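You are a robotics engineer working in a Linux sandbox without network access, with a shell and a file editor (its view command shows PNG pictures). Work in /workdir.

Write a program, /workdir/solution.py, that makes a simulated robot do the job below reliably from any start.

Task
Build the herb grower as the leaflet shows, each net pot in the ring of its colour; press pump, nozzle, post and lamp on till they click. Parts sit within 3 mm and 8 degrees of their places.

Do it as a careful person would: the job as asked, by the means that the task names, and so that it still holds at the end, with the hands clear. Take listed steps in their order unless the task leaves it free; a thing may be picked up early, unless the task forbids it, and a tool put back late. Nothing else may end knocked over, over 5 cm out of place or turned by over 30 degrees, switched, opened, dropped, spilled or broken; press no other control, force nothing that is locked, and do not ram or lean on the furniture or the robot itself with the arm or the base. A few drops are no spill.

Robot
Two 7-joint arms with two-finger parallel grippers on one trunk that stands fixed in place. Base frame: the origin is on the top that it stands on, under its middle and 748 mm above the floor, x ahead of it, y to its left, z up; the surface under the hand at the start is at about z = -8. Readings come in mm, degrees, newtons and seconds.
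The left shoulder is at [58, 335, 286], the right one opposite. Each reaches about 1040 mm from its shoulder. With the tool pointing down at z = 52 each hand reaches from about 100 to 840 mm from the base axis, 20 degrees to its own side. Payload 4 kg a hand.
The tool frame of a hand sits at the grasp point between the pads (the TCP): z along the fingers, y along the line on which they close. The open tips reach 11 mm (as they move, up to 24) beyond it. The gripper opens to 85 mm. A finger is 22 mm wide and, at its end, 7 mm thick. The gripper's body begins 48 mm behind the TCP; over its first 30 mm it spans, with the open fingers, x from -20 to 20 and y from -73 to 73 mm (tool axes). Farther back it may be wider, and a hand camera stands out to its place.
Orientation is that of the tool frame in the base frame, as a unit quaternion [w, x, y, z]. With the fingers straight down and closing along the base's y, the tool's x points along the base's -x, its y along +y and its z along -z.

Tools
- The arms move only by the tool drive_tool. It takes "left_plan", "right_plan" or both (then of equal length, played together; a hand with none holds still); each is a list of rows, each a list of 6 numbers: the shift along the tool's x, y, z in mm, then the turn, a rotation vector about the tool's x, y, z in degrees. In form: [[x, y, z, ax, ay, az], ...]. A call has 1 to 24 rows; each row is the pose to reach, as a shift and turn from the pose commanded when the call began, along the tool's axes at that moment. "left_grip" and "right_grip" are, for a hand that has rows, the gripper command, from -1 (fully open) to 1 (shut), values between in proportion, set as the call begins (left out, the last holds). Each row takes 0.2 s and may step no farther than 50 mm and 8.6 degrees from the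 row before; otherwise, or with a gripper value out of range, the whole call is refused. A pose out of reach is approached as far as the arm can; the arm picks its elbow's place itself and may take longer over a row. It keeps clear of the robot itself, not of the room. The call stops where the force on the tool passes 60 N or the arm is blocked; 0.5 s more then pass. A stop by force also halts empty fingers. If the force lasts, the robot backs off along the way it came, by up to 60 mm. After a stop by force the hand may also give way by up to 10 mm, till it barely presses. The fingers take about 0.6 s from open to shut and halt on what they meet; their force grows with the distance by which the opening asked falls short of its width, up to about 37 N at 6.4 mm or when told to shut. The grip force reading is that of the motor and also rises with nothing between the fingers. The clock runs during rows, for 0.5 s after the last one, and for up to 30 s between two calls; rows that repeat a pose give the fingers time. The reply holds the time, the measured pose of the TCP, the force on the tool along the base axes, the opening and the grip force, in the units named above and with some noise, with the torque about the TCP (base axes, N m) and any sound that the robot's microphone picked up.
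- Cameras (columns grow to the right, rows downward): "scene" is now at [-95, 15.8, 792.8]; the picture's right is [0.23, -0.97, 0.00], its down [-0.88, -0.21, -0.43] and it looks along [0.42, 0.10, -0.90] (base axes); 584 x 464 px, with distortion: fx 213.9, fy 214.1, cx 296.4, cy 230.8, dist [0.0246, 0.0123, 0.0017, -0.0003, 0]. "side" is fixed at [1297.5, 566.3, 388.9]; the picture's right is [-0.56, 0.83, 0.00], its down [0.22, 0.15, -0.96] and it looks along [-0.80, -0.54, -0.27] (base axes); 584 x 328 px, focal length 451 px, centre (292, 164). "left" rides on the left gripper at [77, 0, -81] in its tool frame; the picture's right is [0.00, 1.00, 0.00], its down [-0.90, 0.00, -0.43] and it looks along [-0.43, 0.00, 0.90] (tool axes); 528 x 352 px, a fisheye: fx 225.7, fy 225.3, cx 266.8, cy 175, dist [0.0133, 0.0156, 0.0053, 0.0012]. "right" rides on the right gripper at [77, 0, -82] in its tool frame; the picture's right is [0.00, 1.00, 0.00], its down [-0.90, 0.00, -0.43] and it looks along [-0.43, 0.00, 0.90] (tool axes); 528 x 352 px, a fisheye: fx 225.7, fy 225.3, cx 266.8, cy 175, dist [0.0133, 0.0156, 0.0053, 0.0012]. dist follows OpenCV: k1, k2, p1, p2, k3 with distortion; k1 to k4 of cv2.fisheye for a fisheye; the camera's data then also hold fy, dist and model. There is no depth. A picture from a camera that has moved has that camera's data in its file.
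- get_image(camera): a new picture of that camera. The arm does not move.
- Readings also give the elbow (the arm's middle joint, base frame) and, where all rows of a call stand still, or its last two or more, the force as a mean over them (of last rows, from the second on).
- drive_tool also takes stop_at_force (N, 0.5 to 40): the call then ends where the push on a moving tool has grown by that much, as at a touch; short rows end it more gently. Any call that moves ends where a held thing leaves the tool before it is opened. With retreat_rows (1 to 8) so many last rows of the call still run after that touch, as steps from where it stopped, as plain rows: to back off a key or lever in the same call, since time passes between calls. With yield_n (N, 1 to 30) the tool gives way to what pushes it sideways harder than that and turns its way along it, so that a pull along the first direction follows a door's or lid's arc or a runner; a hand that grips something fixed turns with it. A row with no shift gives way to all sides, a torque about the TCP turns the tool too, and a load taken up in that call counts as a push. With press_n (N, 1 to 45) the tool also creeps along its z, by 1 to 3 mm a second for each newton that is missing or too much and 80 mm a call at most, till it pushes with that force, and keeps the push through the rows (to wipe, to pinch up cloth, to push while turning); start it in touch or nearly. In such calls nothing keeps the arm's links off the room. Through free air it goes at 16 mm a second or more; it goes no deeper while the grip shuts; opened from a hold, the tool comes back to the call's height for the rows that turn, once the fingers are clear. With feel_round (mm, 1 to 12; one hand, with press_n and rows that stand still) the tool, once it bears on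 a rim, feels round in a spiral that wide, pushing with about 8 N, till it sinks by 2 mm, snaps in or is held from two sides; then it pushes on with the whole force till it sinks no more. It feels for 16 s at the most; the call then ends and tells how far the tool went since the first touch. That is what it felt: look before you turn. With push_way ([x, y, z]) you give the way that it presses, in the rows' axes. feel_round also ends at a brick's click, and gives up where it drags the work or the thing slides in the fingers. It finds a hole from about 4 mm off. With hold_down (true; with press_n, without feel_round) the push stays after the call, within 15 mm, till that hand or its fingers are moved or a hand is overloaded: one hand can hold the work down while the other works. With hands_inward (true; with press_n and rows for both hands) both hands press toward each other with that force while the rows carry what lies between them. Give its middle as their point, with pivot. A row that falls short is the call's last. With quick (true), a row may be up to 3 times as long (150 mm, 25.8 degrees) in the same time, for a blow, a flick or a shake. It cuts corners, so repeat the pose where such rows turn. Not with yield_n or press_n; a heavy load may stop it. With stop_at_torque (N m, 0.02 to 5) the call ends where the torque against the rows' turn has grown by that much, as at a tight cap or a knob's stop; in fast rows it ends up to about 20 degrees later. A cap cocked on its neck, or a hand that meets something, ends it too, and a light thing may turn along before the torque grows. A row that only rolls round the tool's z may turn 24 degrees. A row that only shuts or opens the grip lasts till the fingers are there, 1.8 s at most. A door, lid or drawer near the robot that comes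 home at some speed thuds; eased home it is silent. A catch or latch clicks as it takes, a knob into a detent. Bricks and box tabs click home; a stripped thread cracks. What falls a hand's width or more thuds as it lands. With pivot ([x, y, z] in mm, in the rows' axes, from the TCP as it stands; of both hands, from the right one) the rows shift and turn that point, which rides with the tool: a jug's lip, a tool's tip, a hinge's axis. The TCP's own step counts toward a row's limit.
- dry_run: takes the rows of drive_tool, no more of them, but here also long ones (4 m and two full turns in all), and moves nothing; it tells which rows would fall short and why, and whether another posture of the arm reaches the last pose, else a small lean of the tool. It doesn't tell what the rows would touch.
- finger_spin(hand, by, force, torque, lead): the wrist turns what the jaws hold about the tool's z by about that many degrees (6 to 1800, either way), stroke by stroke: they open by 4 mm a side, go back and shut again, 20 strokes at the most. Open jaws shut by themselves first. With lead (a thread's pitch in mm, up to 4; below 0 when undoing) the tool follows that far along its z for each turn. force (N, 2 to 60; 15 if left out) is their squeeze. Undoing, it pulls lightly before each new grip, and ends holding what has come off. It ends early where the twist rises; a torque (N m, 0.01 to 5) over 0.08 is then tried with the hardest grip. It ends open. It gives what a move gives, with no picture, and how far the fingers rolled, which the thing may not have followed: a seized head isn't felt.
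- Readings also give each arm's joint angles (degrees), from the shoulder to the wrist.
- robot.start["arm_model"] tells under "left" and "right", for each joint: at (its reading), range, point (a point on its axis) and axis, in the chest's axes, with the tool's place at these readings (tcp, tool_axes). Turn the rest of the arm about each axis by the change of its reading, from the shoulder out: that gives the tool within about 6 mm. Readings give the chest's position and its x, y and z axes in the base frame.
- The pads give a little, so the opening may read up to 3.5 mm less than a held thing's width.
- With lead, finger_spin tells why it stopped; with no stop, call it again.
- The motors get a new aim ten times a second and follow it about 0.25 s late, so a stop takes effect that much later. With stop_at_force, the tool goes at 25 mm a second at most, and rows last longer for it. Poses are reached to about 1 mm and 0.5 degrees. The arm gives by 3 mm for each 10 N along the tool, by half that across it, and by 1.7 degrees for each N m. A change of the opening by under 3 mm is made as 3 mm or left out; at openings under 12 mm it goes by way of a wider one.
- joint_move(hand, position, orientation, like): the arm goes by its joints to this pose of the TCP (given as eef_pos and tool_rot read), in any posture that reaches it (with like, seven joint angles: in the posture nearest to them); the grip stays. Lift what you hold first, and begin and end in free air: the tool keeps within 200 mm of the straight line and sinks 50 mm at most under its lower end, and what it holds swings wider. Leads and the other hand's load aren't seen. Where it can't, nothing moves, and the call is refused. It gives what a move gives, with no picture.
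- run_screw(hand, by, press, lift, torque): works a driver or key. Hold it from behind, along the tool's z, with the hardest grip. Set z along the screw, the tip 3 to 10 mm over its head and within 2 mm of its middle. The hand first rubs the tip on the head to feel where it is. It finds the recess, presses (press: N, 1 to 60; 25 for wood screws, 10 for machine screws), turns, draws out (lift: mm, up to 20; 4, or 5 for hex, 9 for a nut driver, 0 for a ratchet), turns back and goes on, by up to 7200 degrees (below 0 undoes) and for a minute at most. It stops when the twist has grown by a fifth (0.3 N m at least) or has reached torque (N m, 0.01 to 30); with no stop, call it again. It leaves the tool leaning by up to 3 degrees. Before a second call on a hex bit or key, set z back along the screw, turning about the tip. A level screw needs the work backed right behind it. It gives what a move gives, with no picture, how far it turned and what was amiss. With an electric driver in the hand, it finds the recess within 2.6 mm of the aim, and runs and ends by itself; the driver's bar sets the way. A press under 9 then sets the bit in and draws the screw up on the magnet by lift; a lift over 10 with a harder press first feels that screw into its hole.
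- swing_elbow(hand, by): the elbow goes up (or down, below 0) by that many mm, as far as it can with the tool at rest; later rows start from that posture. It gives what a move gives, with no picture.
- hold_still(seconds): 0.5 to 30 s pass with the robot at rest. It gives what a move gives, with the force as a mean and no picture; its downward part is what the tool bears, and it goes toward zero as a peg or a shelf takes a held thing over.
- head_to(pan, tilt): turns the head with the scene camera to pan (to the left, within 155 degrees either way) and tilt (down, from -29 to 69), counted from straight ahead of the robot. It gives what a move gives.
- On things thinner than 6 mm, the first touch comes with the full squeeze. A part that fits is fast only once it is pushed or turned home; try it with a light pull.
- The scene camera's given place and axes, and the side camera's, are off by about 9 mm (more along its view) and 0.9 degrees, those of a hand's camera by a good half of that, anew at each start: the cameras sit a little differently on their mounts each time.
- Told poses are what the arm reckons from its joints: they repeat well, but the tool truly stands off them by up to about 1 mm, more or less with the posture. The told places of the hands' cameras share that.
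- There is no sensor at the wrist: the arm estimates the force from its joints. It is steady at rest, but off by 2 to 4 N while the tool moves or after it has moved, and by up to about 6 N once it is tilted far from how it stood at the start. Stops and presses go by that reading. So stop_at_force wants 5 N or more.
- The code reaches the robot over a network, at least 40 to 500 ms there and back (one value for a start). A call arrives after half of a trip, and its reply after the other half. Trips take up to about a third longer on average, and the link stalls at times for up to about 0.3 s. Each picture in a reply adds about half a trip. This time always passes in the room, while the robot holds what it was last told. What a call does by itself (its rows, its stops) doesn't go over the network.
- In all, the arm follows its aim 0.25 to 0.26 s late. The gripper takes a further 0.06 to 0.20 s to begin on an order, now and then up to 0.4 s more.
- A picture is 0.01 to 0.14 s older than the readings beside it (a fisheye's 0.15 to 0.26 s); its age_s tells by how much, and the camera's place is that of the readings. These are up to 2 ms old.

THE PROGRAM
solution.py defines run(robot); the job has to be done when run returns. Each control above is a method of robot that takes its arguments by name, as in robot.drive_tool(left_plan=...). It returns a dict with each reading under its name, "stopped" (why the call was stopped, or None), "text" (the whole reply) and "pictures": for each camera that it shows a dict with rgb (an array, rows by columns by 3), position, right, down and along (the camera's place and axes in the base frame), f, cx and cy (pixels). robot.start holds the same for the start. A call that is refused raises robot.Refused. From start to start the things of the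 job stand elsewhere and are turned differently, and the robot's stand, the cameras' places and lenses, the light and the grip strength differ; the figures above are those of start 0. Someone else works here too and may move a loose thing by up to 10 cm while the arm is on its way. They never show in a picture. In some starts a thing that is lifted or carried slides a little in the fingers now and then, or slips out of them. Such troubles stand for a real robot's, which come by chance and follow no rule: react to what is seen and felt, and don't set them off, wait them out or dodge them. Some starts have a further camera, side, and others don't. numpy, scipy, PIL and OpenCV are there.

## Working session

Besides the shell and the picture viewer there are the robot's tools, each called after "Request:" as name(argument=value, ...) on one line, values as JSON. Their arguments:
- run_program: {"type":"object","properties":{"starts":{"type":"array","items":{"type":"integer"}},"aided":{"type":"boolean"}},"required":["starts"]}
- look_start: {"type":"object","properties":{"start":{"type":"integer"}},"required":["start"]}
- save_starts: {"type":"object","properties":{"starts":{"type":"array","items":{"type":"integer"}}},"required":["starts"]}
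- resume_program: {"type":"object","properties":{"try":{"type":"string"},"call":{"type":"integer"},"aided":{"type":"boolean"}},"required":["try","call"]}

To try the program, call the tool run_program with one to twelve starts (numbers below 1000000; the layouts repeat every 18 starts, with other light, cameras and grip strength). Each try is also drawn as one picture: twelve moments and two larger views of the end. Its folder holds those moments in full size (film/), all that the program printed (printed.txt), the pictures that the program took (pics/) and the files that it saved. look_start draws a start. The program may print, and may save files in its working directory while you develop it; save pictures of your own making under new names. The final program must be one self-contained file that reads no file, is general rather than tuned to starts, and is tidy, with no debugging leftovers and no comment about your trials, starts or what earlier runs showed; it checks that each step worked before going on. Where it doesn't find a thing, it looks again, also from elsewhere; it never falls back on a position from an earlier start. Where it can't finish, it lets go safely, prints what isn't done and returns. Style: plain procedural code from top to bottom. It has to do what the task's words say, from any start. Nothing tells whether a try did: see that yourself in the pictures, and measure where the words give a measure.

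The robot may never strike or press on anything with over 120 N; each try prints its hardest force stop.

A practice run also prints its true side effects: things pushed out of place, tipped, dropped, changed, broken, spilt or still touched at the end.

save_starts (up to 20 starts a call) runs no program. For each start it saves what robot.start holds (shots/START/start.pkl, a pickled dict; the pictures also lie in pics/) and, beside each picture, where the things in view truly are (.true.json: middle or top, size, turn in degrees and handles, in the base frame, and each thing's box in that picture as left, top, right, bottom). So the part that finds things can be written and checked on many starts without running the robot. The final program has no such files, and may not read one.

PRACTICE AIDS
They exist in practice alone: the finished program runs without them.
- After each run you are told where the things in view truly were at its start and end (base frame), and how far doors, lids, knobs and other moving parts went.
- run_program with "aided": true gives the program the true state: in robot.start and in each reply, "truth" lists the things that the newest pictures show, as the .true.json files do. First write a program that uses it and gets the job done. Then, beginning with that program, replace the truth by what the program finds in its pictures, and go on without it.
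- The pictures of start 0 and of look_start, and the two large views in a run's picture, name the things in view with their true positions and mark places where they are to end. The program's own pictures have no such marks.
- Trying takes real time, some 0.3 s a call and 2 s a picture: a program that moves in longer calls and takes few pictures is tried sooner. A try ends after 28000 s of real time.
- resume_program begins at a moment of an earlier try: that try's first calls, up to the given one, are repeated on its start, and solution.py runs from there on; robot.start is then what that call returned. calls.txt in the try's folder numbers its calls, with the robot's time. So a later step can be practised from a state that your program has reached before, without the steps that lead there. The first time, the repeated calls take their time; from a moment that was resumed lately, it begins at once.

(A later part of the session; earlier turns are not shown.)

```bash
cd /workdir && ls && wc -l src/*.py && python lg.py 014_8 nozzle 70 0 -b
```

```text
base0.py
core0.py
data
dev
ed.py
geo.py
lg.py
lib.py
meas.py
mk.py
mont.py
off.py
old
pics
runs
shots
sol.py
solution.py
src
start0
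sv.py
t1.py
t2.py
t3.py
t4.py
t5.py
t6.py
t7.py
t8.py
t9.py
v
   75 src/a_geometry.py
  158 src/b_models.py
  117 src/c_motion.py
  212 src/d_edges.py
  211 src/e_find.py
  187 src/f_plan.py
  317 src/g_skills.py
   82 src/h_main.py
 1359 total
===== nozzle call 140 table -2.1
<plan_move nozzle PLAN nozzle left cost 0 seat True gaps 28/46/46 from [631.8 107.2 36.7 |0 0 y-105.2] to [509.4 31.9 69.5 |0 0 y23.7] cpu1.1
 view 143 left
<take True
 view 150 left
 <load left 0.77 [529.2 45.3 85.7 |-0.2 -0.7 y104.0] in tool d [-0. 1. 0.5] rot [-0.3 0.7 -0. ]
<put False
===== nozzle call 150 table -2.1
<plan_move nozzle PLAN nozzle left cost 0.3 seat True gaps 28/33/46 from hand to [508.4 31.5 70.1 |0.6 -0.1 y-76.5]
 view 153 left
 <load left 0.82 [522.7 41.6 85.9 |-0.5 -0.7 y79.4] in tool d [-0.1 0.2 0. ] rot [0.1 0.1 0. ]
<put False
===== nozzle call 153 table -2.1
<plan_move nozzle PLAN nozzle left cost 0.3 seat True gaps 28/33/46 from hand to [509.0 31.8 70.0 |0.7 0 y-76.5]
 view 156 left
 <load left 0.81 [522.7 41.9 86.2 |-0.5 -0.7 y72.0] in tool d [ 0.3 -0.3 0.1] rot [0.1 0. 0. ]
<put False
===== nozzle call 156 table -2.1
<plan_move nozzle PLAN nozzle left cost 0.3 seat True gaps 28/33/46 from hand to [509.4 32.3 70.3 |0.7 0.1 y-76.5]
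 view 159 left
 <load left 0.83 [522.0 41.3 86.8 |-0.5 -0.6 y65.5] in tool d [-0.1 0.1 0.1] rot [-0.1 -0.1 -0. ]
<put False
===== nozzle call 159 table -2.1
<plan_move nozzle PLAN nozzle left cost 0.3 seat True gaps 28/33/46 from hand to [509.3 32.3 70.4 |0.6 0 y-76.5]
 view 162 left
 <load left 0.81 [520.8 41.1 86.6 |-0.7 -0.6 y59.3] in tool d [-0. -0. -0.1] rot [0. 0. 0.]
 view 165 left
 <load left 0.84 [519.9 39.9 79.1 |-0.9 -0.8 y47.9] in tool d [-0. -0.2 0. ] rot [ 0.1 0.1 -0. ]
 #167 l n19 [517.7 39.7 85.2 |-0.4 -0.3 y-57.2] F [ 0.4 -0.1 0.2] gap 28.1/41 STOP row 14 touch
 >press left 66.48 22 80.48
 view 175 left
 <load left 0.86 [515.7 39.1 46.0 |-1.0 0.5 y38.8] in tool d [-0.2 0.5 -0.4] rot [-1. -0.7 0. ]
 #177 l n10 [515.0 39.3 84.5 |-0.4 -0.4 y-65.0] F [ 1.9 1.7 -0.4] gap 28.1/41 STOP row 4 touch
 >press left 66.22 22 80.22
 view 185 left
 <load left 0.88 [512.4 38.9 46.7 |-0.9 0.8 y32.3] in tool d [-0.1 -0.1 -0.5] rot [-0.5 0.2 0. ]
 #187 l n10 [514.7 38.7 84.7 |-0.1 -1.0 y-69.6] F [0.2 0.6 0. ] gap 28.1/41 STOP row 4 touch
 >press left 65.79 22 79.79
 view 195 left
 <load left 0.87 [514.0 39.1 45.7 |-1.3 0.3 y29.4] in tool d [0.5 0.1 0.3] rot [-0.2 0.3 0. ]
 #197 l n9 [514.1 39.4 84.5 |-0.2 -1.1 y-71.0] F [ 0.1 0.3 -0.8] gap 28.1/41 STOP row 4 touch
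 >press left 66.11 22 80.11
 view 205 left
 <load left 0.89 [513.0 39.4 45.9 |-1.0 0.5 y28.4] in tool d [-0.1 -0.5 -0.2] rot [-0.1 0.1 0. ]
 #207 l n9 [512.1 39.5 84.6 |0.2 -1.1 y-72.2] F [ 0. 0.2 -1. ] gap 28.1/41 STOP row 3 touch
 >press left 65.76 22 79.76
 view 215 left
 <load left 0.89 [511.0 39.4 45.9 |-1.3 0.2 y27.3] in tool d [-0. 0.4 0.1] rot [-0. 0.1 -0. ]
 #217 l n9 [511.0 40.0 84.5 |0 -1.4 y-72.8] F [ 0.5 -0.3 -0.7] gap 28.1/41 STOP row 4 touch
 >press left 65.57 22 79.57
<put False
===== nozzle call 224 table -2.1
<plan_move nozzle PLAN nozzle left cost 1.0 seat True gaps 28/33/46 from hand to [508.5 32.2 69.6 |1.2 -1.7 y-76.6]
 view 227 left
 <load left 0.82 [510.4 39.3 85.0 |-1.6 0.2 y27.3] in tool d [-0. 0.2 0.1] rot [-0.1 0.3 -0. ]
 view 230 left
 <load left 0.81 [511.7 40.0 82.5 |-1.5 -0.3 y27.3] in tool d [-0.1 -0.2 -0.2] rot [-0. 0.1 0. ]
 #232 l n23 [512.3 40.2 84.3 |0 -1.7 y-73.2] F [ 0.3 0.9 -0.8] gap 28.1/41 STOP row 18 touch
 >press left 65.56 22 79.56
 view 240 left
 <load left 0.87 [512.1 39.9 45.7 |-1.6 -0.2 y26.9] in tool d [0.3 0. 0.2] rot [ 0. 0.1 -0. ]
 #242 l n9 [511.8 40.6 84.4 |0.1 -1.8 y-73.2] F [ 0.8 0.2 -0.8] gap 28.1/41 STOP row 4 touch
 >press left 65.79 22 79.79
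 view 250 left
 <load left 0.89 [511.3 40.9 46.0 |-1.4 -0.4 y26.3] in tool d [-0.1 -0.1 -0.2] rot [ 0. -0. -0.]
 #252 l n9 [511.7 41.4 84.3 |0.3 -1.9 y-73.7] F [ 0.3 0.5 -1. ] gap 28.1/41 STOP row 4 touch
 >press left 65.61 22 79.61
 view 260 left
 <load left 0.88 [510.6 41.3 46.0 |-1.6 -0.3 y25.7] in tool d [-0.2 -0.1 -0.3] rot [-0.1 0.2 -0. ]
 #262 l n9 [510.4 41.3 84.2 |0.3 -1.9 y-74.3] F [-0.2 0.5 -1.1] gap 28.1/42 STOP row 4 touch
(138 lines)
```

```bash
cd /workdir && cat src/g_skills.py
```

```text
# ---------------------------------------------------------------- going and looking

SURVEY = {      # x, y, yaw and tilt of the tool for a look at the whole table
    'right': [(470, -230, 135, 5), (560, -280, 75, 15), (430, -200, -10, 25), (540, -60, -55, 20),
              (660, -120, 0, 20), (630, 90, 25, 20), (480, 120, 90, 30)],
    'left': [(470, 370, -135, 5), (480, 470, -80, 15), (690, 430, -45, 25), (400, 400, 10, 25),
             (700, 240, 0, 25), (540, 200, 55, 20), (630, 50, -25, 20), (480, 20, -90, 30)]}


def at_height(pose, z):
    return raised(pose, z - pose[2, 3])


def travel(hand, target, gap=None):
    """Goes up and over everything to the target, or to the lowest safe place above it.

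    The other arm makes way first.
    """
    for other in set(SIDES) - world.parked - {hand}:
        park(other)
    start = tool_pose(hand)
    rows = [start] + glide(hand, start, at_height(target, start[2, 3]), 38)
    heights = safe_heights(hand, rows, max(gap or 0, opening(hand)))
    heights[-1] = max(heights[-1], target[2, 3])
    numbers = np.arange(len(rows))
    heights = np.maximum(heights, start[2, 3] - 25 * numbers)
    heights = (heights - 25 * (abs(numbers[:, None] - numbers) - 1).clip(0)).max(1)
    heights = np.minimum(np.maximum.accumulate(heights), np.maximum.accumulate(heights[::-1])[::-1])
    rows = [at_height(row, z) for row, z in zip(rows, heights)]
    world.parked.discard(hand)
    if heights[0] > start[2, 3] + 3 and not move(hand, rows[0], step=30):
        return False
    arrived = drive(hand, rows[1:] + rows[-1:], gap) and apart(tool_pose(hand), rows[-1]) < 15
    lift_elbow(hand)
    return arrived


def park(hand):
    side = SIDES[hand]
    for _ in range(2):
        if hand in world.parked or travel(hand, pointing((400, 540 * side, 300), -50 * side)):
            break
        holding(hand)
    world.parked.add(hand)


def survey_views():
    views = []
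    for hand, stops in SURVEY.items():
        for x, y, yaw, tilt in stops:
            travel(hand, pointing((x, y, 300), yaw, tilt), None if holding(hand) else 85)
            views.append(take_view(hand))
    return views


def views_round(point, distance=270):
    """Pictures of a point from up to four sides, by the hand that gets round it best."""
    choices = []
    for hand in SIDES:
        poses = np.array([pointing(point, yaw, tilt) @ frame((0.43 * distance - 77, 0, 81 - 0.9 * distance))
                          for yaw, tilt in grid(range(0, 360, 20), (0, 15, 30))])
        poses[:, 2, 3] = np.maximum(poses[:, 2, 3], safe_heights(hand, poses, 85))
        poses = poses[strain(hand, poses) < 0.9]
        eyes, chosen = (poses @ (77, 0, -81, 1))[:, :2], []
        spacing = norm(eyes - point[:2], axis=1)
        while len(chosen) < 4 and spacing.max(initial=0) > 45:
            chosen.append(spacing.argmax())
            spacing = norm(eyes[:, None] - eyes[chosen], axis=2).min(1)
        merit = len(chosen) - 0.5 * (hand in world.parked) - 2 * bool(world.held[hand])
        choices.append((merit, hand, sorted(poses[chosen], key=lambda pose: posture(hand, pose).roll)))
    _, hand, poses = max(choices, key=lambda choice: choice[0])
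    views = []
    for pose in poses:
        travel(hand, pose, None if holding(hand) else 85)
        views.append(take_view(hand))
    return views


def review(views):
    """Brings the places of all things up to date with the views, and looks for lost ones."""
    for built in (False, True):
        for thing in [thing for thing in besides() if bool(thing.seat) == built]:
            centre = middle(thing)
            near = [view for view in nearest_views(views, centre, 5) if norm(camera(view)[:3, 3] - centre) < 450]
            if len(near) < 2 or (built and family(thing.kind) not in ('dome', 'cap')):
                continue
            if not sits_right(thing, thing.seat, near) if built else track(thing, near) < SEEN:
                if built:
                    thing.seat.done, thing.seat = False, None
                set_pose(thing, None)
        find([thing.kind for thing in lost()], views, upset=True)


def search(thing):
    """Looks round where the thing was last, and then all over the table if it is still missing."""
    x, y, _ = apply(thing.last_pose, SHAPES[thing.kind].centre)
    review(views_round(np.array([x, y, world.table + 35])))
    if thing.pose is None:
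        review(survey_views())


def survey():
    """Finds the table and the parts, and how the hand cameras really sit. Returns the views."""
    for hand in SIDES:
        move(hand, at_height(tool_pose(hand), 330))
    views = survey_views()
    calibrate_by_fingers(views)
    kinds = [thing.kind for thing in world.things]
    for _ in range(2):
        for thing in world.things:
            thing.pose = None
        find(['tank', 'deck', 'lamp'], views)
        calibrate(views, besides(), (6, 4, 3, 2))
    find(['leaflet'], views)
    find(kinds, views)
    calibrate(views, besides(named('leaflet')), (3, 2, 2))
    labels, _ = ndimage.label(ndimage.binary_opening(overhead(views, world.table)['wood'] > 0.7, iterations=3))
    cells = np.argwhere(labels == np.bincount(labels[labels > 0], minlength=2).argmax())
    world.table_top = cv2.fillConvexPoly(np.zeros(labels.shape, np.uint8), cv2.convexHull(cells[:, ::-1]), 1) > 0
    return views


def unchanged(thing, view):
    """Measures a thing and its neighbours again. False if one of them has been moved."""
    same = True
    for other in [thing] + [t for t in besides(thing) if not t.seat]:
        before, model = middle(other), SHAPES[other.kind]
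        if norm(before - middle(thing)) < model.radius + 100:
            if newly_missed(other, track(other, [view]), SEEN if other is thing else FAINT):
                search(other)
                return False
            same &= norm(before - middle(other)) < (10 if model.large else 5)
    return same


def newly_missed(thing, score, least):
    """Whether a thing fails to show, though it did the last time that it was looked for."""
    before, thing.missed = thing.missed, score < least
    return thing.missed and (not before or score < 0.12)


def sits_right(thing, seat, views):
    """Whether the views show the part in its seat, and not just near it."""
    goal, others = place(seat), besides(thing)
    snug, _ = best_fit(thing.kind, [goal], views, others, np.array([1, 1, 0.3, 0.3, 0.3, 1]))
    starts = [raised(goal @ tilt, 5) for tilt in [frame()] + [turn(a, t) for a in 'xy' for t in (-15, 15)]]
    loose, _ = best_fit(thing.kind, starts, views, others, np.array([3, 3, 0.3, 1, 1, 1]), enough=1)
    return snug is None or snug > max(0.3, (loose or 0) - 0.1)


# ---------------------------------------------------------------- taking and putting

SQUEEZES = {'filter': 4, 'pot': 4.5, 'pellet': 4, 'dome': 4}       # the rest get the full grip
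PEEKS = {'deck': (-90, 0, -20), 'lamp': (0, 40, 0)}     # from where the load doesn't hide the seat
RIMS = {        # how far over its seat a part is held up if it misses the opening
    'pump': 8, 'nozzle': 13, 'float': 21, 'filter': 8, 'deck': 20, 'pot': 32, 'pellet': 38,
    'dome': 18, 'cap': 8, 'post': 33, 'lamp': 17}


def lower(hand, z, step=5, limit=9):
    """Goes straight down to z and stops at a touch. Returns how far the TCP stayed above it."""
    start = tool_pose(hand)
    end = at_height(start, z)
    drive(hand, glide(hand, start, end, step) + [end], stop_at_force=limit)
    return tool_pose(hand)[2, 3] - z


def rise(hand):
    pose = tool_pose(hand)
    return move(hand, at_height(pose, max(safe_heights(hand, [pose], opening(hand))[0], pose[2, 3] + 30)), step=25)


def holding(hand):
    """Whether the hand still has its load. One that has slipped out is left to come to rest."""
    held = world.held[hand]
    if held:
        held.thing.last_pose = tool_pose(hand) @ held.pose
        if opening(hand) < held.empty + 0.8:
            world.held[hand] = None
            note(world.robot.hold_still(seconds=3))
    return bool(world.held[hand])


def take(plan):
    """Looks at the thing again, grips it and lifts it. True if it is then in the hand."""
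    thing, hand = plan.thing, plan.hand
    if not travel(hand, raised(thing.pose @ plan.grip, 55), 85) or not unchanged(thing, take_view(hand)):
        return False
    grasp = thing.pose @ plan.grip
    move_exactly(hand, at_height(grasp, tool_pose(hand)[2, 3] - 5), plan.take_gap)
    if lower(hand, grasp[2, 3]) < 2:
        empty = max(0, plan.width - SQUEEZES.get(family(thing.kind), 9))
        set_fingers(hand, empty)
        if max(plan.width - 3.6, empty + 0.8) < opening(hand) < plan.width + 2.5:
            world.held[hand] = SimpleNamespace(thing=thing, hand=hand, width=plan.width, empty=empty,
                                               pose=inv(tool_pose(hand)) @ thing.pose)
            thing.pose, thing.missed = None, False
            rise(hand)
            return holding(hand)
        set_fingers(hand, plan.take_gap)
    rise(hand)
    search(thing)
    return False


def measure_load(hand, view):
    """Sees how the load really sits in the fingers."""
    held, model = world.held[hand], SHAPES[world.held[hand].thing.kind]
    bare = SimpleNamespace(**{**vars(view), 'loads': []})
    pad = view.tool @ frame((0, 0, tip_reach(held.width) - 8))
    starts = [raised(pad @ turn('y', tilt) @ inv(pad) @ view.tool @ held.pose, -slide)
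              for slide in (0, 4, 8, 13, -4) for tilt in (0, -8, 8)]
    loose = 1 if model.large else 2
    spread = np.array([1, 0.6, 1.5, 0.4 * loose, loose, 0.5])
    score, pose = best_fit(held.thing.kind, starts, [bare], besides(), spread, view.tool[:3, :3], 0.75)
    if (score or 0) > SEEN:
        held.pose = inv(view.tool) @ pose
        view.loads = [(model, pose)]


def aim(plan):
    """Where the tool has to be for its load to be at the plan's end."""
    return destination(plan) @ inv(world.held[plan.hand].pose)


def sight(plan, earlier=()):
    """Measures the load and its seat in a new view. None if the plan no longer holds."""
    if not holding(plan.hand):
        return None
    view, before = take_view(plan.hand), aim(plan)
    measure_load(plan.hand, view)
    if plan.seat and newly_missed(plan.seat.base, see_base(plan.seat, [view, *earlier]), SEEN):
        rise(plan.hand)
        search(grower())
        return None
    return view if apart(before, aim(plan)) < 25 and angle(before[:3, 2], aim(plan)[:3, 2]) < 12 else None


def see_base(seat, views):
    return track(seat.base, views, (1.5, 1.5, 0.2, 0, 0, 0.3) if seat.kind == 'lamp' else (3, 3, 0.7, 0, 0, 2))


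def press(hand, deepest, limit, guided=-np.inf):
    """Pushes down in steps, giving way sideways, till it clicks or the force reaches the limit.

    Below the height guided the part is in its opening, and the push may be full.
    """
    clicks, rest, lead = world.clicks, force(hand), 0
    for _ in range(30):
        now, push = tool_pose(hand), force(hand)[2]
        if world.clicks > clicks or push > (51 if now[2, 3] < guided else limit) or now[2, 3] < deepest:
            break
        step = np.r_[0.1 * (force(hand) - rest)[:2], -3 if push < 42 else -2]
        if not drive(hand, 2 * [frame(step) @ now]):
            return
        lead += tool_pose(hand)[2, 3] - now[2, 3] - step[2]
    if lead > 3:
        now = tool_pose(hand)
        drive(hand, glide(hand, now, raised(now, lead - 1), 8))


def press_with_tips(thing, hand):
    """Presses a part that stands in its seat from above, with the finger tips."""
    height, gap = PRESS_ON[thing.kind]
    x = tool_pose(hand)[:3, 0]
    target = pointing(apply(thing.pose, (0, 0, height + tip_reach(gap))), np.degrees(np.arctan2(x[1], x[0])))
    move_exactly(hand, raised(target, 30), gap)
    if lower(hand, target[2, 3] - 2, 2.5, 7) < 15:
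        press(hand, target[2, 3] - 4, 51)
    move(hand, raised(target, 45), step=20)


def set_in(plan, end):
    """Lowers the load from just over the opening into its seat, by touch. True if it is in."""
    hand, kind, z = plan.hand, plan.thing.kind, end[2, 3]
    rim = RIMS[family(kind)]
    move_exactly(hand, raised(end, rim + 4))
    short = lower(hand, z - 2, 2.5, 7) - 2
    if short > rim + 2.5 or not holding(hand):
        return False
    if kind in PRESS_ON:
        if world.clicks < plan.seat.clicks:
            press(hand, z - 4, 22, z + rim - 3)
        return world.clicks >= plan.seat.clicks or tool_pose(hand)[2, 3] < z + rim - 4
    if short > 2.5:
        press(hand, z + 1.5, 11)
    return tool_pose(hand)[2, 3] < z + 3.5


def put(plan):
    """Carries the load to the plan's end, sets it down there and lets go. True if it got there."""
    thing, hand, seat = plan.thing, plan.hand, plan.seat
    rim = RIMS[family(thing.kind)] if seat else 5
    peeks = seat and thing.kind in PEEKS
    arrived = travel(hand, raised(aim(plan), rim + 22) @ frame(PEEKS[thing.kind] if peeks else (0, 0, 0)))
    first = sight(plan)
    if not first or not arrived:
        return False
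    move(hand, at_height(aim(plan), tool_pose(hand)[2, 3]))
    for nudge in [(0, 0, 0), (0, 0, 0), (1.5, 0, 0), (-1.5, 0, 0), (0, 1.5, 0), (0, -1.5, 0)]:
        if holding(hand):
            move(hand, raised(aim(plan), rim + 8), step=20)
        if not sight(plan, [first] if peeks else []):
            return False
        if not seat:
            move(hand, raised(aim(plan), rim + 4))
            lower(hand, aim(plan)[2, 3] - 2.5, 2.5, 6)
        if (not seat or set_in(plan, frame(nudge) @ aim(plan))) and holding(hand):
            set_fingers(hand, plan.end_gap)
            world.held[hand] = None
            set_pose(thing, place(seat) if seat else thing.last_pose)
            rise(hand)
            return True
    rise(hand)
    return False
```

```bash
cd /workdir && cat src/h_main.py src/f_plan.py
```

```text
# ---------------------------------------------------------------- the job

def leaflet_steps(colours):
    """The seats in the leaflet's order, each with the number of clicks heard once it is filled."""
    tank, deck, post = named('tank'), named('deck'), named('post')
    steps = [('pump', tank, (0, 0, FLOOR)), ('nozzle', tank, (0, 0, FLOOR + 31.3)),
             ('float', tank, FLOAT_AT + (FLOOR,)), ('filter', tank, FILTER_AT + (FLOOR,)),
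             ('deck', tank, (0, 0, DECK_SEAT))]
    steps += [(colour + ' pot', deck, at + (-20.3,)) for colour, at in zip(colours, RINGS)]
    steps += [('pellet', deck, at + (-16.3,)) for at in RINGS]
    steps += [('dome', deck, at + (14.7,)) for at in RINGS]
    steps += [('cap', deck, CAP_AT + (3.1,)), ('post', deck, POST_AT + (-31.8,)), ('lamp', post, (0, 0, 177))]
    clicks = np.cumsum([kind in PRESS_ON for kind, _, _ in steps])
    return [SimpleNamespace(kind=kind, base=base, pose=frame(at), clicks=count, done=False, tries=0)
            for (kind, base, at), count in zip(steps, clicks)]


def confirm(thing, seat, hand):
    """Presses the part home if it has not clicked yet, and checks that it sits in its seat."""
    if thing.kind in PRESS_ON and world.clicks < seat.clicks:
        press_with_tips(thing, hand)
    views = [take_view(hand)]
    see_base(seat, views)
    if not sits_right(thing, seat, views):
        views = views_round(middle(thing))
        see_base(seat, views)
        if not sits_right(thing, seat, views):
            set_pose(thing, None)
            review(views)
            return
    if thing.kind not in PRESS_ON or world.clicks >= seat.clicks:
        seat.done = True
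        if thing.kind == 'deck':
            seat.base.seat = SimpleNamespace(base=thing, pose=inv(seat.pose))
        else:
            thing.seat = seat
        set_pose(thing, place(seat))


def install(seat):
    """One try at filling the seat. It may end with the part only put down for a better grip."""
    held = next((world.held[hand] for hand in SIDES if holding(hand)), None)
    loose = [thing for thing in world.things if thing.kind == seat.kind and not thing.seat]
    known = [thing for thing in loose if thing.pose is not None]
    if grower().pose is None or not (held or known):
        search(grower() if grower().pose is None else loose[0])
        return
    if held:
        plans = [plan_move(held.thing, seat if held.thing.kind == seat.kind else None, held)]
    else:
        plans = [plan_move(thing, seat) for thing in known]
    plan = min(filter(None, plans), key=lambda plan: plan.cost, default=None)
    if plan is None:
        search(held.thing if held else known[0])
    elif (held or take(plan)) and put(plan):
        if plan.seat:
            confirm(plan.thing, seat, plan.hand)
    elif plan.thing.pose is None and not holding(plan.hand):
        search(plan.thing)


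def run(robot):
    kinds = ['tank', 'deck', 'lamp', 'leaflet', 'post', 'pump', 'filter', 'nozzle', 'cap']
    kinds += [colour + ' pot' for colour in POT_COLOURS] + ['float'] + 4 * ['pellet'] + 4 * ['dome']
    vars(world).update(
        robot=robot, reply=robot.start, clicks=0, table=-5.0, parked={'right'}, steps=[],
        mount={hand: frame() for hand in SIDES}, casts={hand: [] for hand in SIDES},
        held={hand: None for hand in SIDES},
        things=[SimpleNamespace(kind=kind, pose=None, seat=None, missed=False, last_pose=frame((550, 100, 0)))
                for kind in kinds])
    views = survey()
    world.steps = world.steps or leaflet_steps(ring_colours(views))
    while True:
        seat = next((seat for seat in world.steps if not seat.done), None)
        if seat is None or seat.tries > 12:
            break
        seat.tries += 1
        install(seat)
    for hand in SIDES:
        park(hand)
    if seat:
        print('Not done:', seat.kind)
# ---------------------------------------------------------------- planning grips

GRIPS = {       # yaw, width, point of contact, depth of the tips past it, their lowest z, greatest tilt
    'pump': [(90, 42, (0, 0, 20), 7, 3, 150), (0, 32, (0, 0, 22), 7, 3, 150)],
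    'nozzle': [(0, 28, (0, 0, 19), 9, 2, 30), (0, 28, (0, 0, 18), 3, 0, 180)],
    'float': [(0, 8, (0, 0, 73), 9, 0, 45), (0, 26.8, (0, 0, 13), 4, 2, 120)],
    'filter': [(0, 34, (0, 0, 25), 8, 2, 30), (0, 34, (0, 0, 18), 0, 0, 180), (90, 18, (0, 0, 18), 4, 0, 180)],
    'deck': [(90, 10, (0, 2, 20), 6.5, 13.5, 45)],
    'pot': [(0, 34.6, (0, 0, 39), 3.3, 35.7, 15), (0, 41, (0, 0, 33), 8, 0, 180)],
    'pellet': [(0, 22.6, (0, 0, 46), 5, 40, 30), (0, 22.6, (0, 0, 32), 2, 0, 180)],
    'dome': [(0, 42, (0, 0, 13), 7, 3, 180)],
    'cap': [(0, 34, (0, 0, 14), 4.5, 9.5, 22), (0, 34, (0, 0, 14), 3, 0, 180)],
    'post': [(0, 20, (0, 0, 163), 12, 0, 8), (90, 26, (0, 0, 163), 12, 0, 8),
             (90, 26, (0, 0, 115), 5, 0, 105), (0, 20, (0, 0, 115), 6, 0, 105),
             (90, 26, (0, 0, 135), -1, 0, 75)],
    'lamp': [(90, 24.8, (0, -3, 14), 8, 4, 45)]}
TILTS = (0, 8, 15, 22, 30, 45, 60, 75, 90, 105, 120, 135, 150, 180)
PRESS_ON = {'pump': (30.6, 15), 'nozzle': (22.6, 0), 'post': (193.6, 0), 'lamp': (22.4, 0)}     # z, opening
LET_FALL = {'pellet': 2}          # let go this far over the seat, as the fingers don't fit in
ROOMS = {1: 5, 2: 3, 3: 1.8, 5: 0.8, 8: 0.3, 13: 0}     # what it costs to have only so much room
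MAP_CORNER, MAP_SIZE = np.array([-300, -1000]), (1500, 2000)
REGRIP_COST = 3


def grips(kind):
    """The ways to hold a part: the tool's pose in the part's frame and the width."""
    ways = []
    for yaw, width, point, depth, lowest, most in GRIPS[family(kind)]:
        for tilt in sorted({sign * tilt for tilt in TILTS if tilt <= most for sign in (-1, 1)}):
            sine, cosine = abs(np.sin(np.radians(tilt))), np.cos(np.radians(tilt))
            above = SHAPES[kind].corners[:, 2].max() - point[2]
            if above * cosine > 50 and above * sine < 55:       # the part's top would meet the palm
                continue
            lift = max(0, lowest + 11 * sine + depth * cosine - point[2])
            for flip in (0, 180) if len(symmetries(kind)) == 1 else (0,):
                pose = raised(pointing(point, yaw + flip, tilt), lift) @ frame((0, 0, depth - tip_reach(width)))
                ways.append(SimpleNamespace(pose=pose, width=width))
    return ways


def symmetries(kind):
    step = 10 if family(kind) in ROUND else 360 if kind in ('deck', 'lamp') else 180
    return np.array([turn('z', yaw) for yaw in range(0, 360, step)])


def hand_points(gap):
    """Points on the surface of the hand, in the tool frame."""
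    clouds = []
    for number, box in enumerate(hand_boxes(gap)):
        spacing = 4.5 if number < 4 else 8 if number < 8 else 14 if number < 11 else 30
        points = grid(*[np.linspace(low, high, int((high - low) / spacing) + 2) for low, high in box])
        clouds.append(points[np.isclose(points[:, :, None], box).any((1, 2))])
    return np.concatenate(clouds)


def height_map(things):
    """The height of whatever stands on each square millimetre of the table."""
    heights = np.full(MAP_SIZE, world.table, np.float32)
    for x, y in [(0, 0), (60, 330), (60, -330)] - MAP_CORNER:       # the robot's own columns
        cv2.circle(heights, (int(y), int(x)), 60, 330, -1)
    for thing in things:
        corners = apply(thing.pose, SHAPES[thing.kind].corners)[:, :2] - MAP_CORNER
        (x0, y0), (x1, y1) = np.clip([corners.min(0), corners.max(0) + 2], 0, MAP_SIZE).astype(int)
        patch = heights[x0:x1, y0:y1]
        places = grid(range(x0, x1), range(y0, y1)) + MAP_CORNER
        patch[:] = np.maximum(patch, tops(SHAPES[thing.kind].solids, thing.pose, places).reshape(patch.shape))
    return heights


def widened(heights, margin):
    form = cv2.MORPH_ELLIPSE if margin < 15 else cv2.MORPH_RECT
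    return cv2.dilate(heights, cv2.getStructuringElement(form, (2 * margin + 1,) * 2))


def sunk(heights, points):
    """How far the deepest of each set of points lies under the height map."""
    cells = (points[..., :2] - MAP_CORNER + 0.5).astype(int).clip(0, np.array(MAP_SIZE) - 1)
    return (heights[cells[..., 0], cells[..., 1]] - points[..., 2]).max(-1)


def rate_poses(heights, tools, widths):
    """For tool poses (..., grips, 4, 4): what each costs either hand, and the room round the fingers."""
    lean = angle(tools[..., :3, 2], -UP)
    usable = (lean < 98) & (abs(tools[..., 2, 1]) < 0.17)
    costs, coarse = [], widened(heights, 55)
    for hand in SIDES:
        effort, arm = strain(hand, tools), posture(hand, tools)
        effort = np.maximum(effort, strain(hand, raised(tools, 100)))
        forearm = np.moveaxis(np.linspace(arm.wrist, arm.elbow, 6), 0, -2) - 60 * UP
        free = usable & (effort < 1) & (sunk(coarse, forearm) < 0)
        costs.append(np.where(free, 3 * effort ** 2 + lean / 40 + 8 * abs(tools[..., 2, 1]), np.inf))
    room, crowding = np.zeros(lean.shape), np.full(lean.shape, np.inf)
    clear = np.isfinite(costs).any(0)
    clouds = {width: hand_points(width + 5) for width in set(widths)}
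    for margin, cost in ROOMS.items():
        wide = widened(heights, margin)
        for index in zip(*np.nonzero(clear)):
            clear[index] = sunk(wide, apply(tools[index], clouds[widths[index[-1]]])) < -1
        room[clear], crowding[clear] = margin, cost
    return np.array(costs) + crowding, room


def free_spots(thing, heights, near):
    """A few roomy places on the table, not far from near."""
    cells = np.ix_(MAP_X - MAP_CORNER[0], MAP_Y - MAP_CORNER[1])
    room = CELL * ndimage.distance_transform_edt(world.table_top & (heights[cells] < world.table + 2)).ravel()
    places = grid(MAP_X, MAP_Y)
    reach = norm(np.c_[places[:, 0] - 60, abs(places[:, 1]) - 330], axis=1)
    merit = room.clip(0, 130) - 0.1 * norm(places - near[:2], axis=1) - 0.5 * (abs(reach - 440) - 100).clip(0)
    merit[room < min(SHAPES[thing.kind].radius, 100) + 20] = -np.inf
    spots = []
    while len(spots) < 4 and np.isfinite(merit.max()):
        spots.append(places[merit.argmax()])
        merit[norm(places - spots[-1], axis=1) < 110] = -np.inf
    return spots


def plan_move(thing, seat, held=None):
    """How to take the thing to its seat, or else to a free spot from which it can go there.

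    Without a seat it is only put out of the way. With held it is in that grip already.
    """
    kind, heights = thing.kind, height_map(besides(thing))
    ways = [SimpleNamespace(pose=inv(held.pose), width=held.width)] if held else grips(kind)
    holds, widths = np.array([way.pose for way in ways]), [way.width for way in ways]

    def rate(poses):
        return rate_poses(heights, np.array(poses)[..., None, :, :] @ holds, widths)

    turns = symmetries(kind)
    if held:
        taking = np.array([[[0 if hand == held.hand else np.inf]] for hand in SIDES])
        take_room = np.zeros((1, 1))
    else:
        taking, take_room = rate(thing.pose @ turns)
        taking += np.array([0.5 * (hand in world.parked) for hand in SIDES])[:, None, None]
    ends, ending, end_room = np.zeros((0, 4, 4)), taking[:, :0], take_room[:0]
    if seat:
        ends = raised(seat.base.pose @ seat.pose, LET_FALL.get(kind, 0)) @ turns
        ending, end_room = rate(ends)
        lean = angle(holds[:, :3, 2], -UP)
        ending += np.where(lean < 32, lean / (3 if kind in PRESS_ON else 15), np.inf)
    seats = len(ends)

    def total():
        return taking.min(1, keepdims=True) + ending

    spots = free_spots(thing, heights, thing.last_pose[:3, 3])
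    if spots and total().min(initial=np.inf) > REGRIP_COST + 1:
        stops = np.array([resting(kind, turn('z', yaw) @ attitude, spot, world.table) for spot in spots
                          for attitude in rests(kind)[:2] for yaw in range(0, 360, 30)])
        stops = stops[:, None] @ turns[::max(1, len(turns) // 2)]
        stopping, stop_room = rate(stops)
        lying = 2.0 * (stops[:, :1, 2, 2:3] < 0.9)
        onward, via = ending.min(1, initial=np.inf), stopping + lying
        for _ in range(2 if seat and not held else 0):      # up to two stops on the way
            leaving = (stopping + onward[:, None, None]).min((0, 2, 3))
            via = stopping + lying + REGRIP_COST + leaving[:, None, None]
            onward = np.minimum(onward, via.min((1, 2)))
        ends = np.r_[ends, stops.reshape(-1, 4, 4)]
        ending = np.concatenate([ending, via.reshape(2, -1, len(ways)) + 10 * bool(held)], 1)
        end_room = np.r_[end_room, stop_room.reshape(-1, len(ways))]
    if np.isinf(total()).all():
        return None
    hand, end, way = np.unravel_index(total().argmin(), ending.shape)
    start = taking[hand, :, way].argmin()
    seat = seat if end < seats else None
    return SimpleNamespace(
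        thing=thing, hand=list(SIDES)[hand], grip=turns[start] @ holds[way], width=widths[way], seat=seat,
        end=inv(seat.base.pose if seat else frame()) @ ends[end] @ inv(turns[start]), cost=total().min(),
        take_gap=widths[way] + 5 + take_room[start, way], end_gap=widths[way] + 5 + end_room[end, way])


def destination(plan):
    return plan.seat.base.pose @ plan.end if plan.seat else plan.end


def safe_heights(hand, poses, gap):
    """The heights of the TCP at which hand and load pass over everything, for each pose."""
    held = world.held[hand]
    points = hand_points(gap)
    if held:
        points = np.r_[points, apply(held.pose, SHAPES[held.thing.kind].points)]
    heights = np.maximum(widened(height_map(besides()), 16) + 14, world.table + 88)
    return np.array([pose[2, 3] + sunk(heights, apply(pose, points)) for pose in poses])
```

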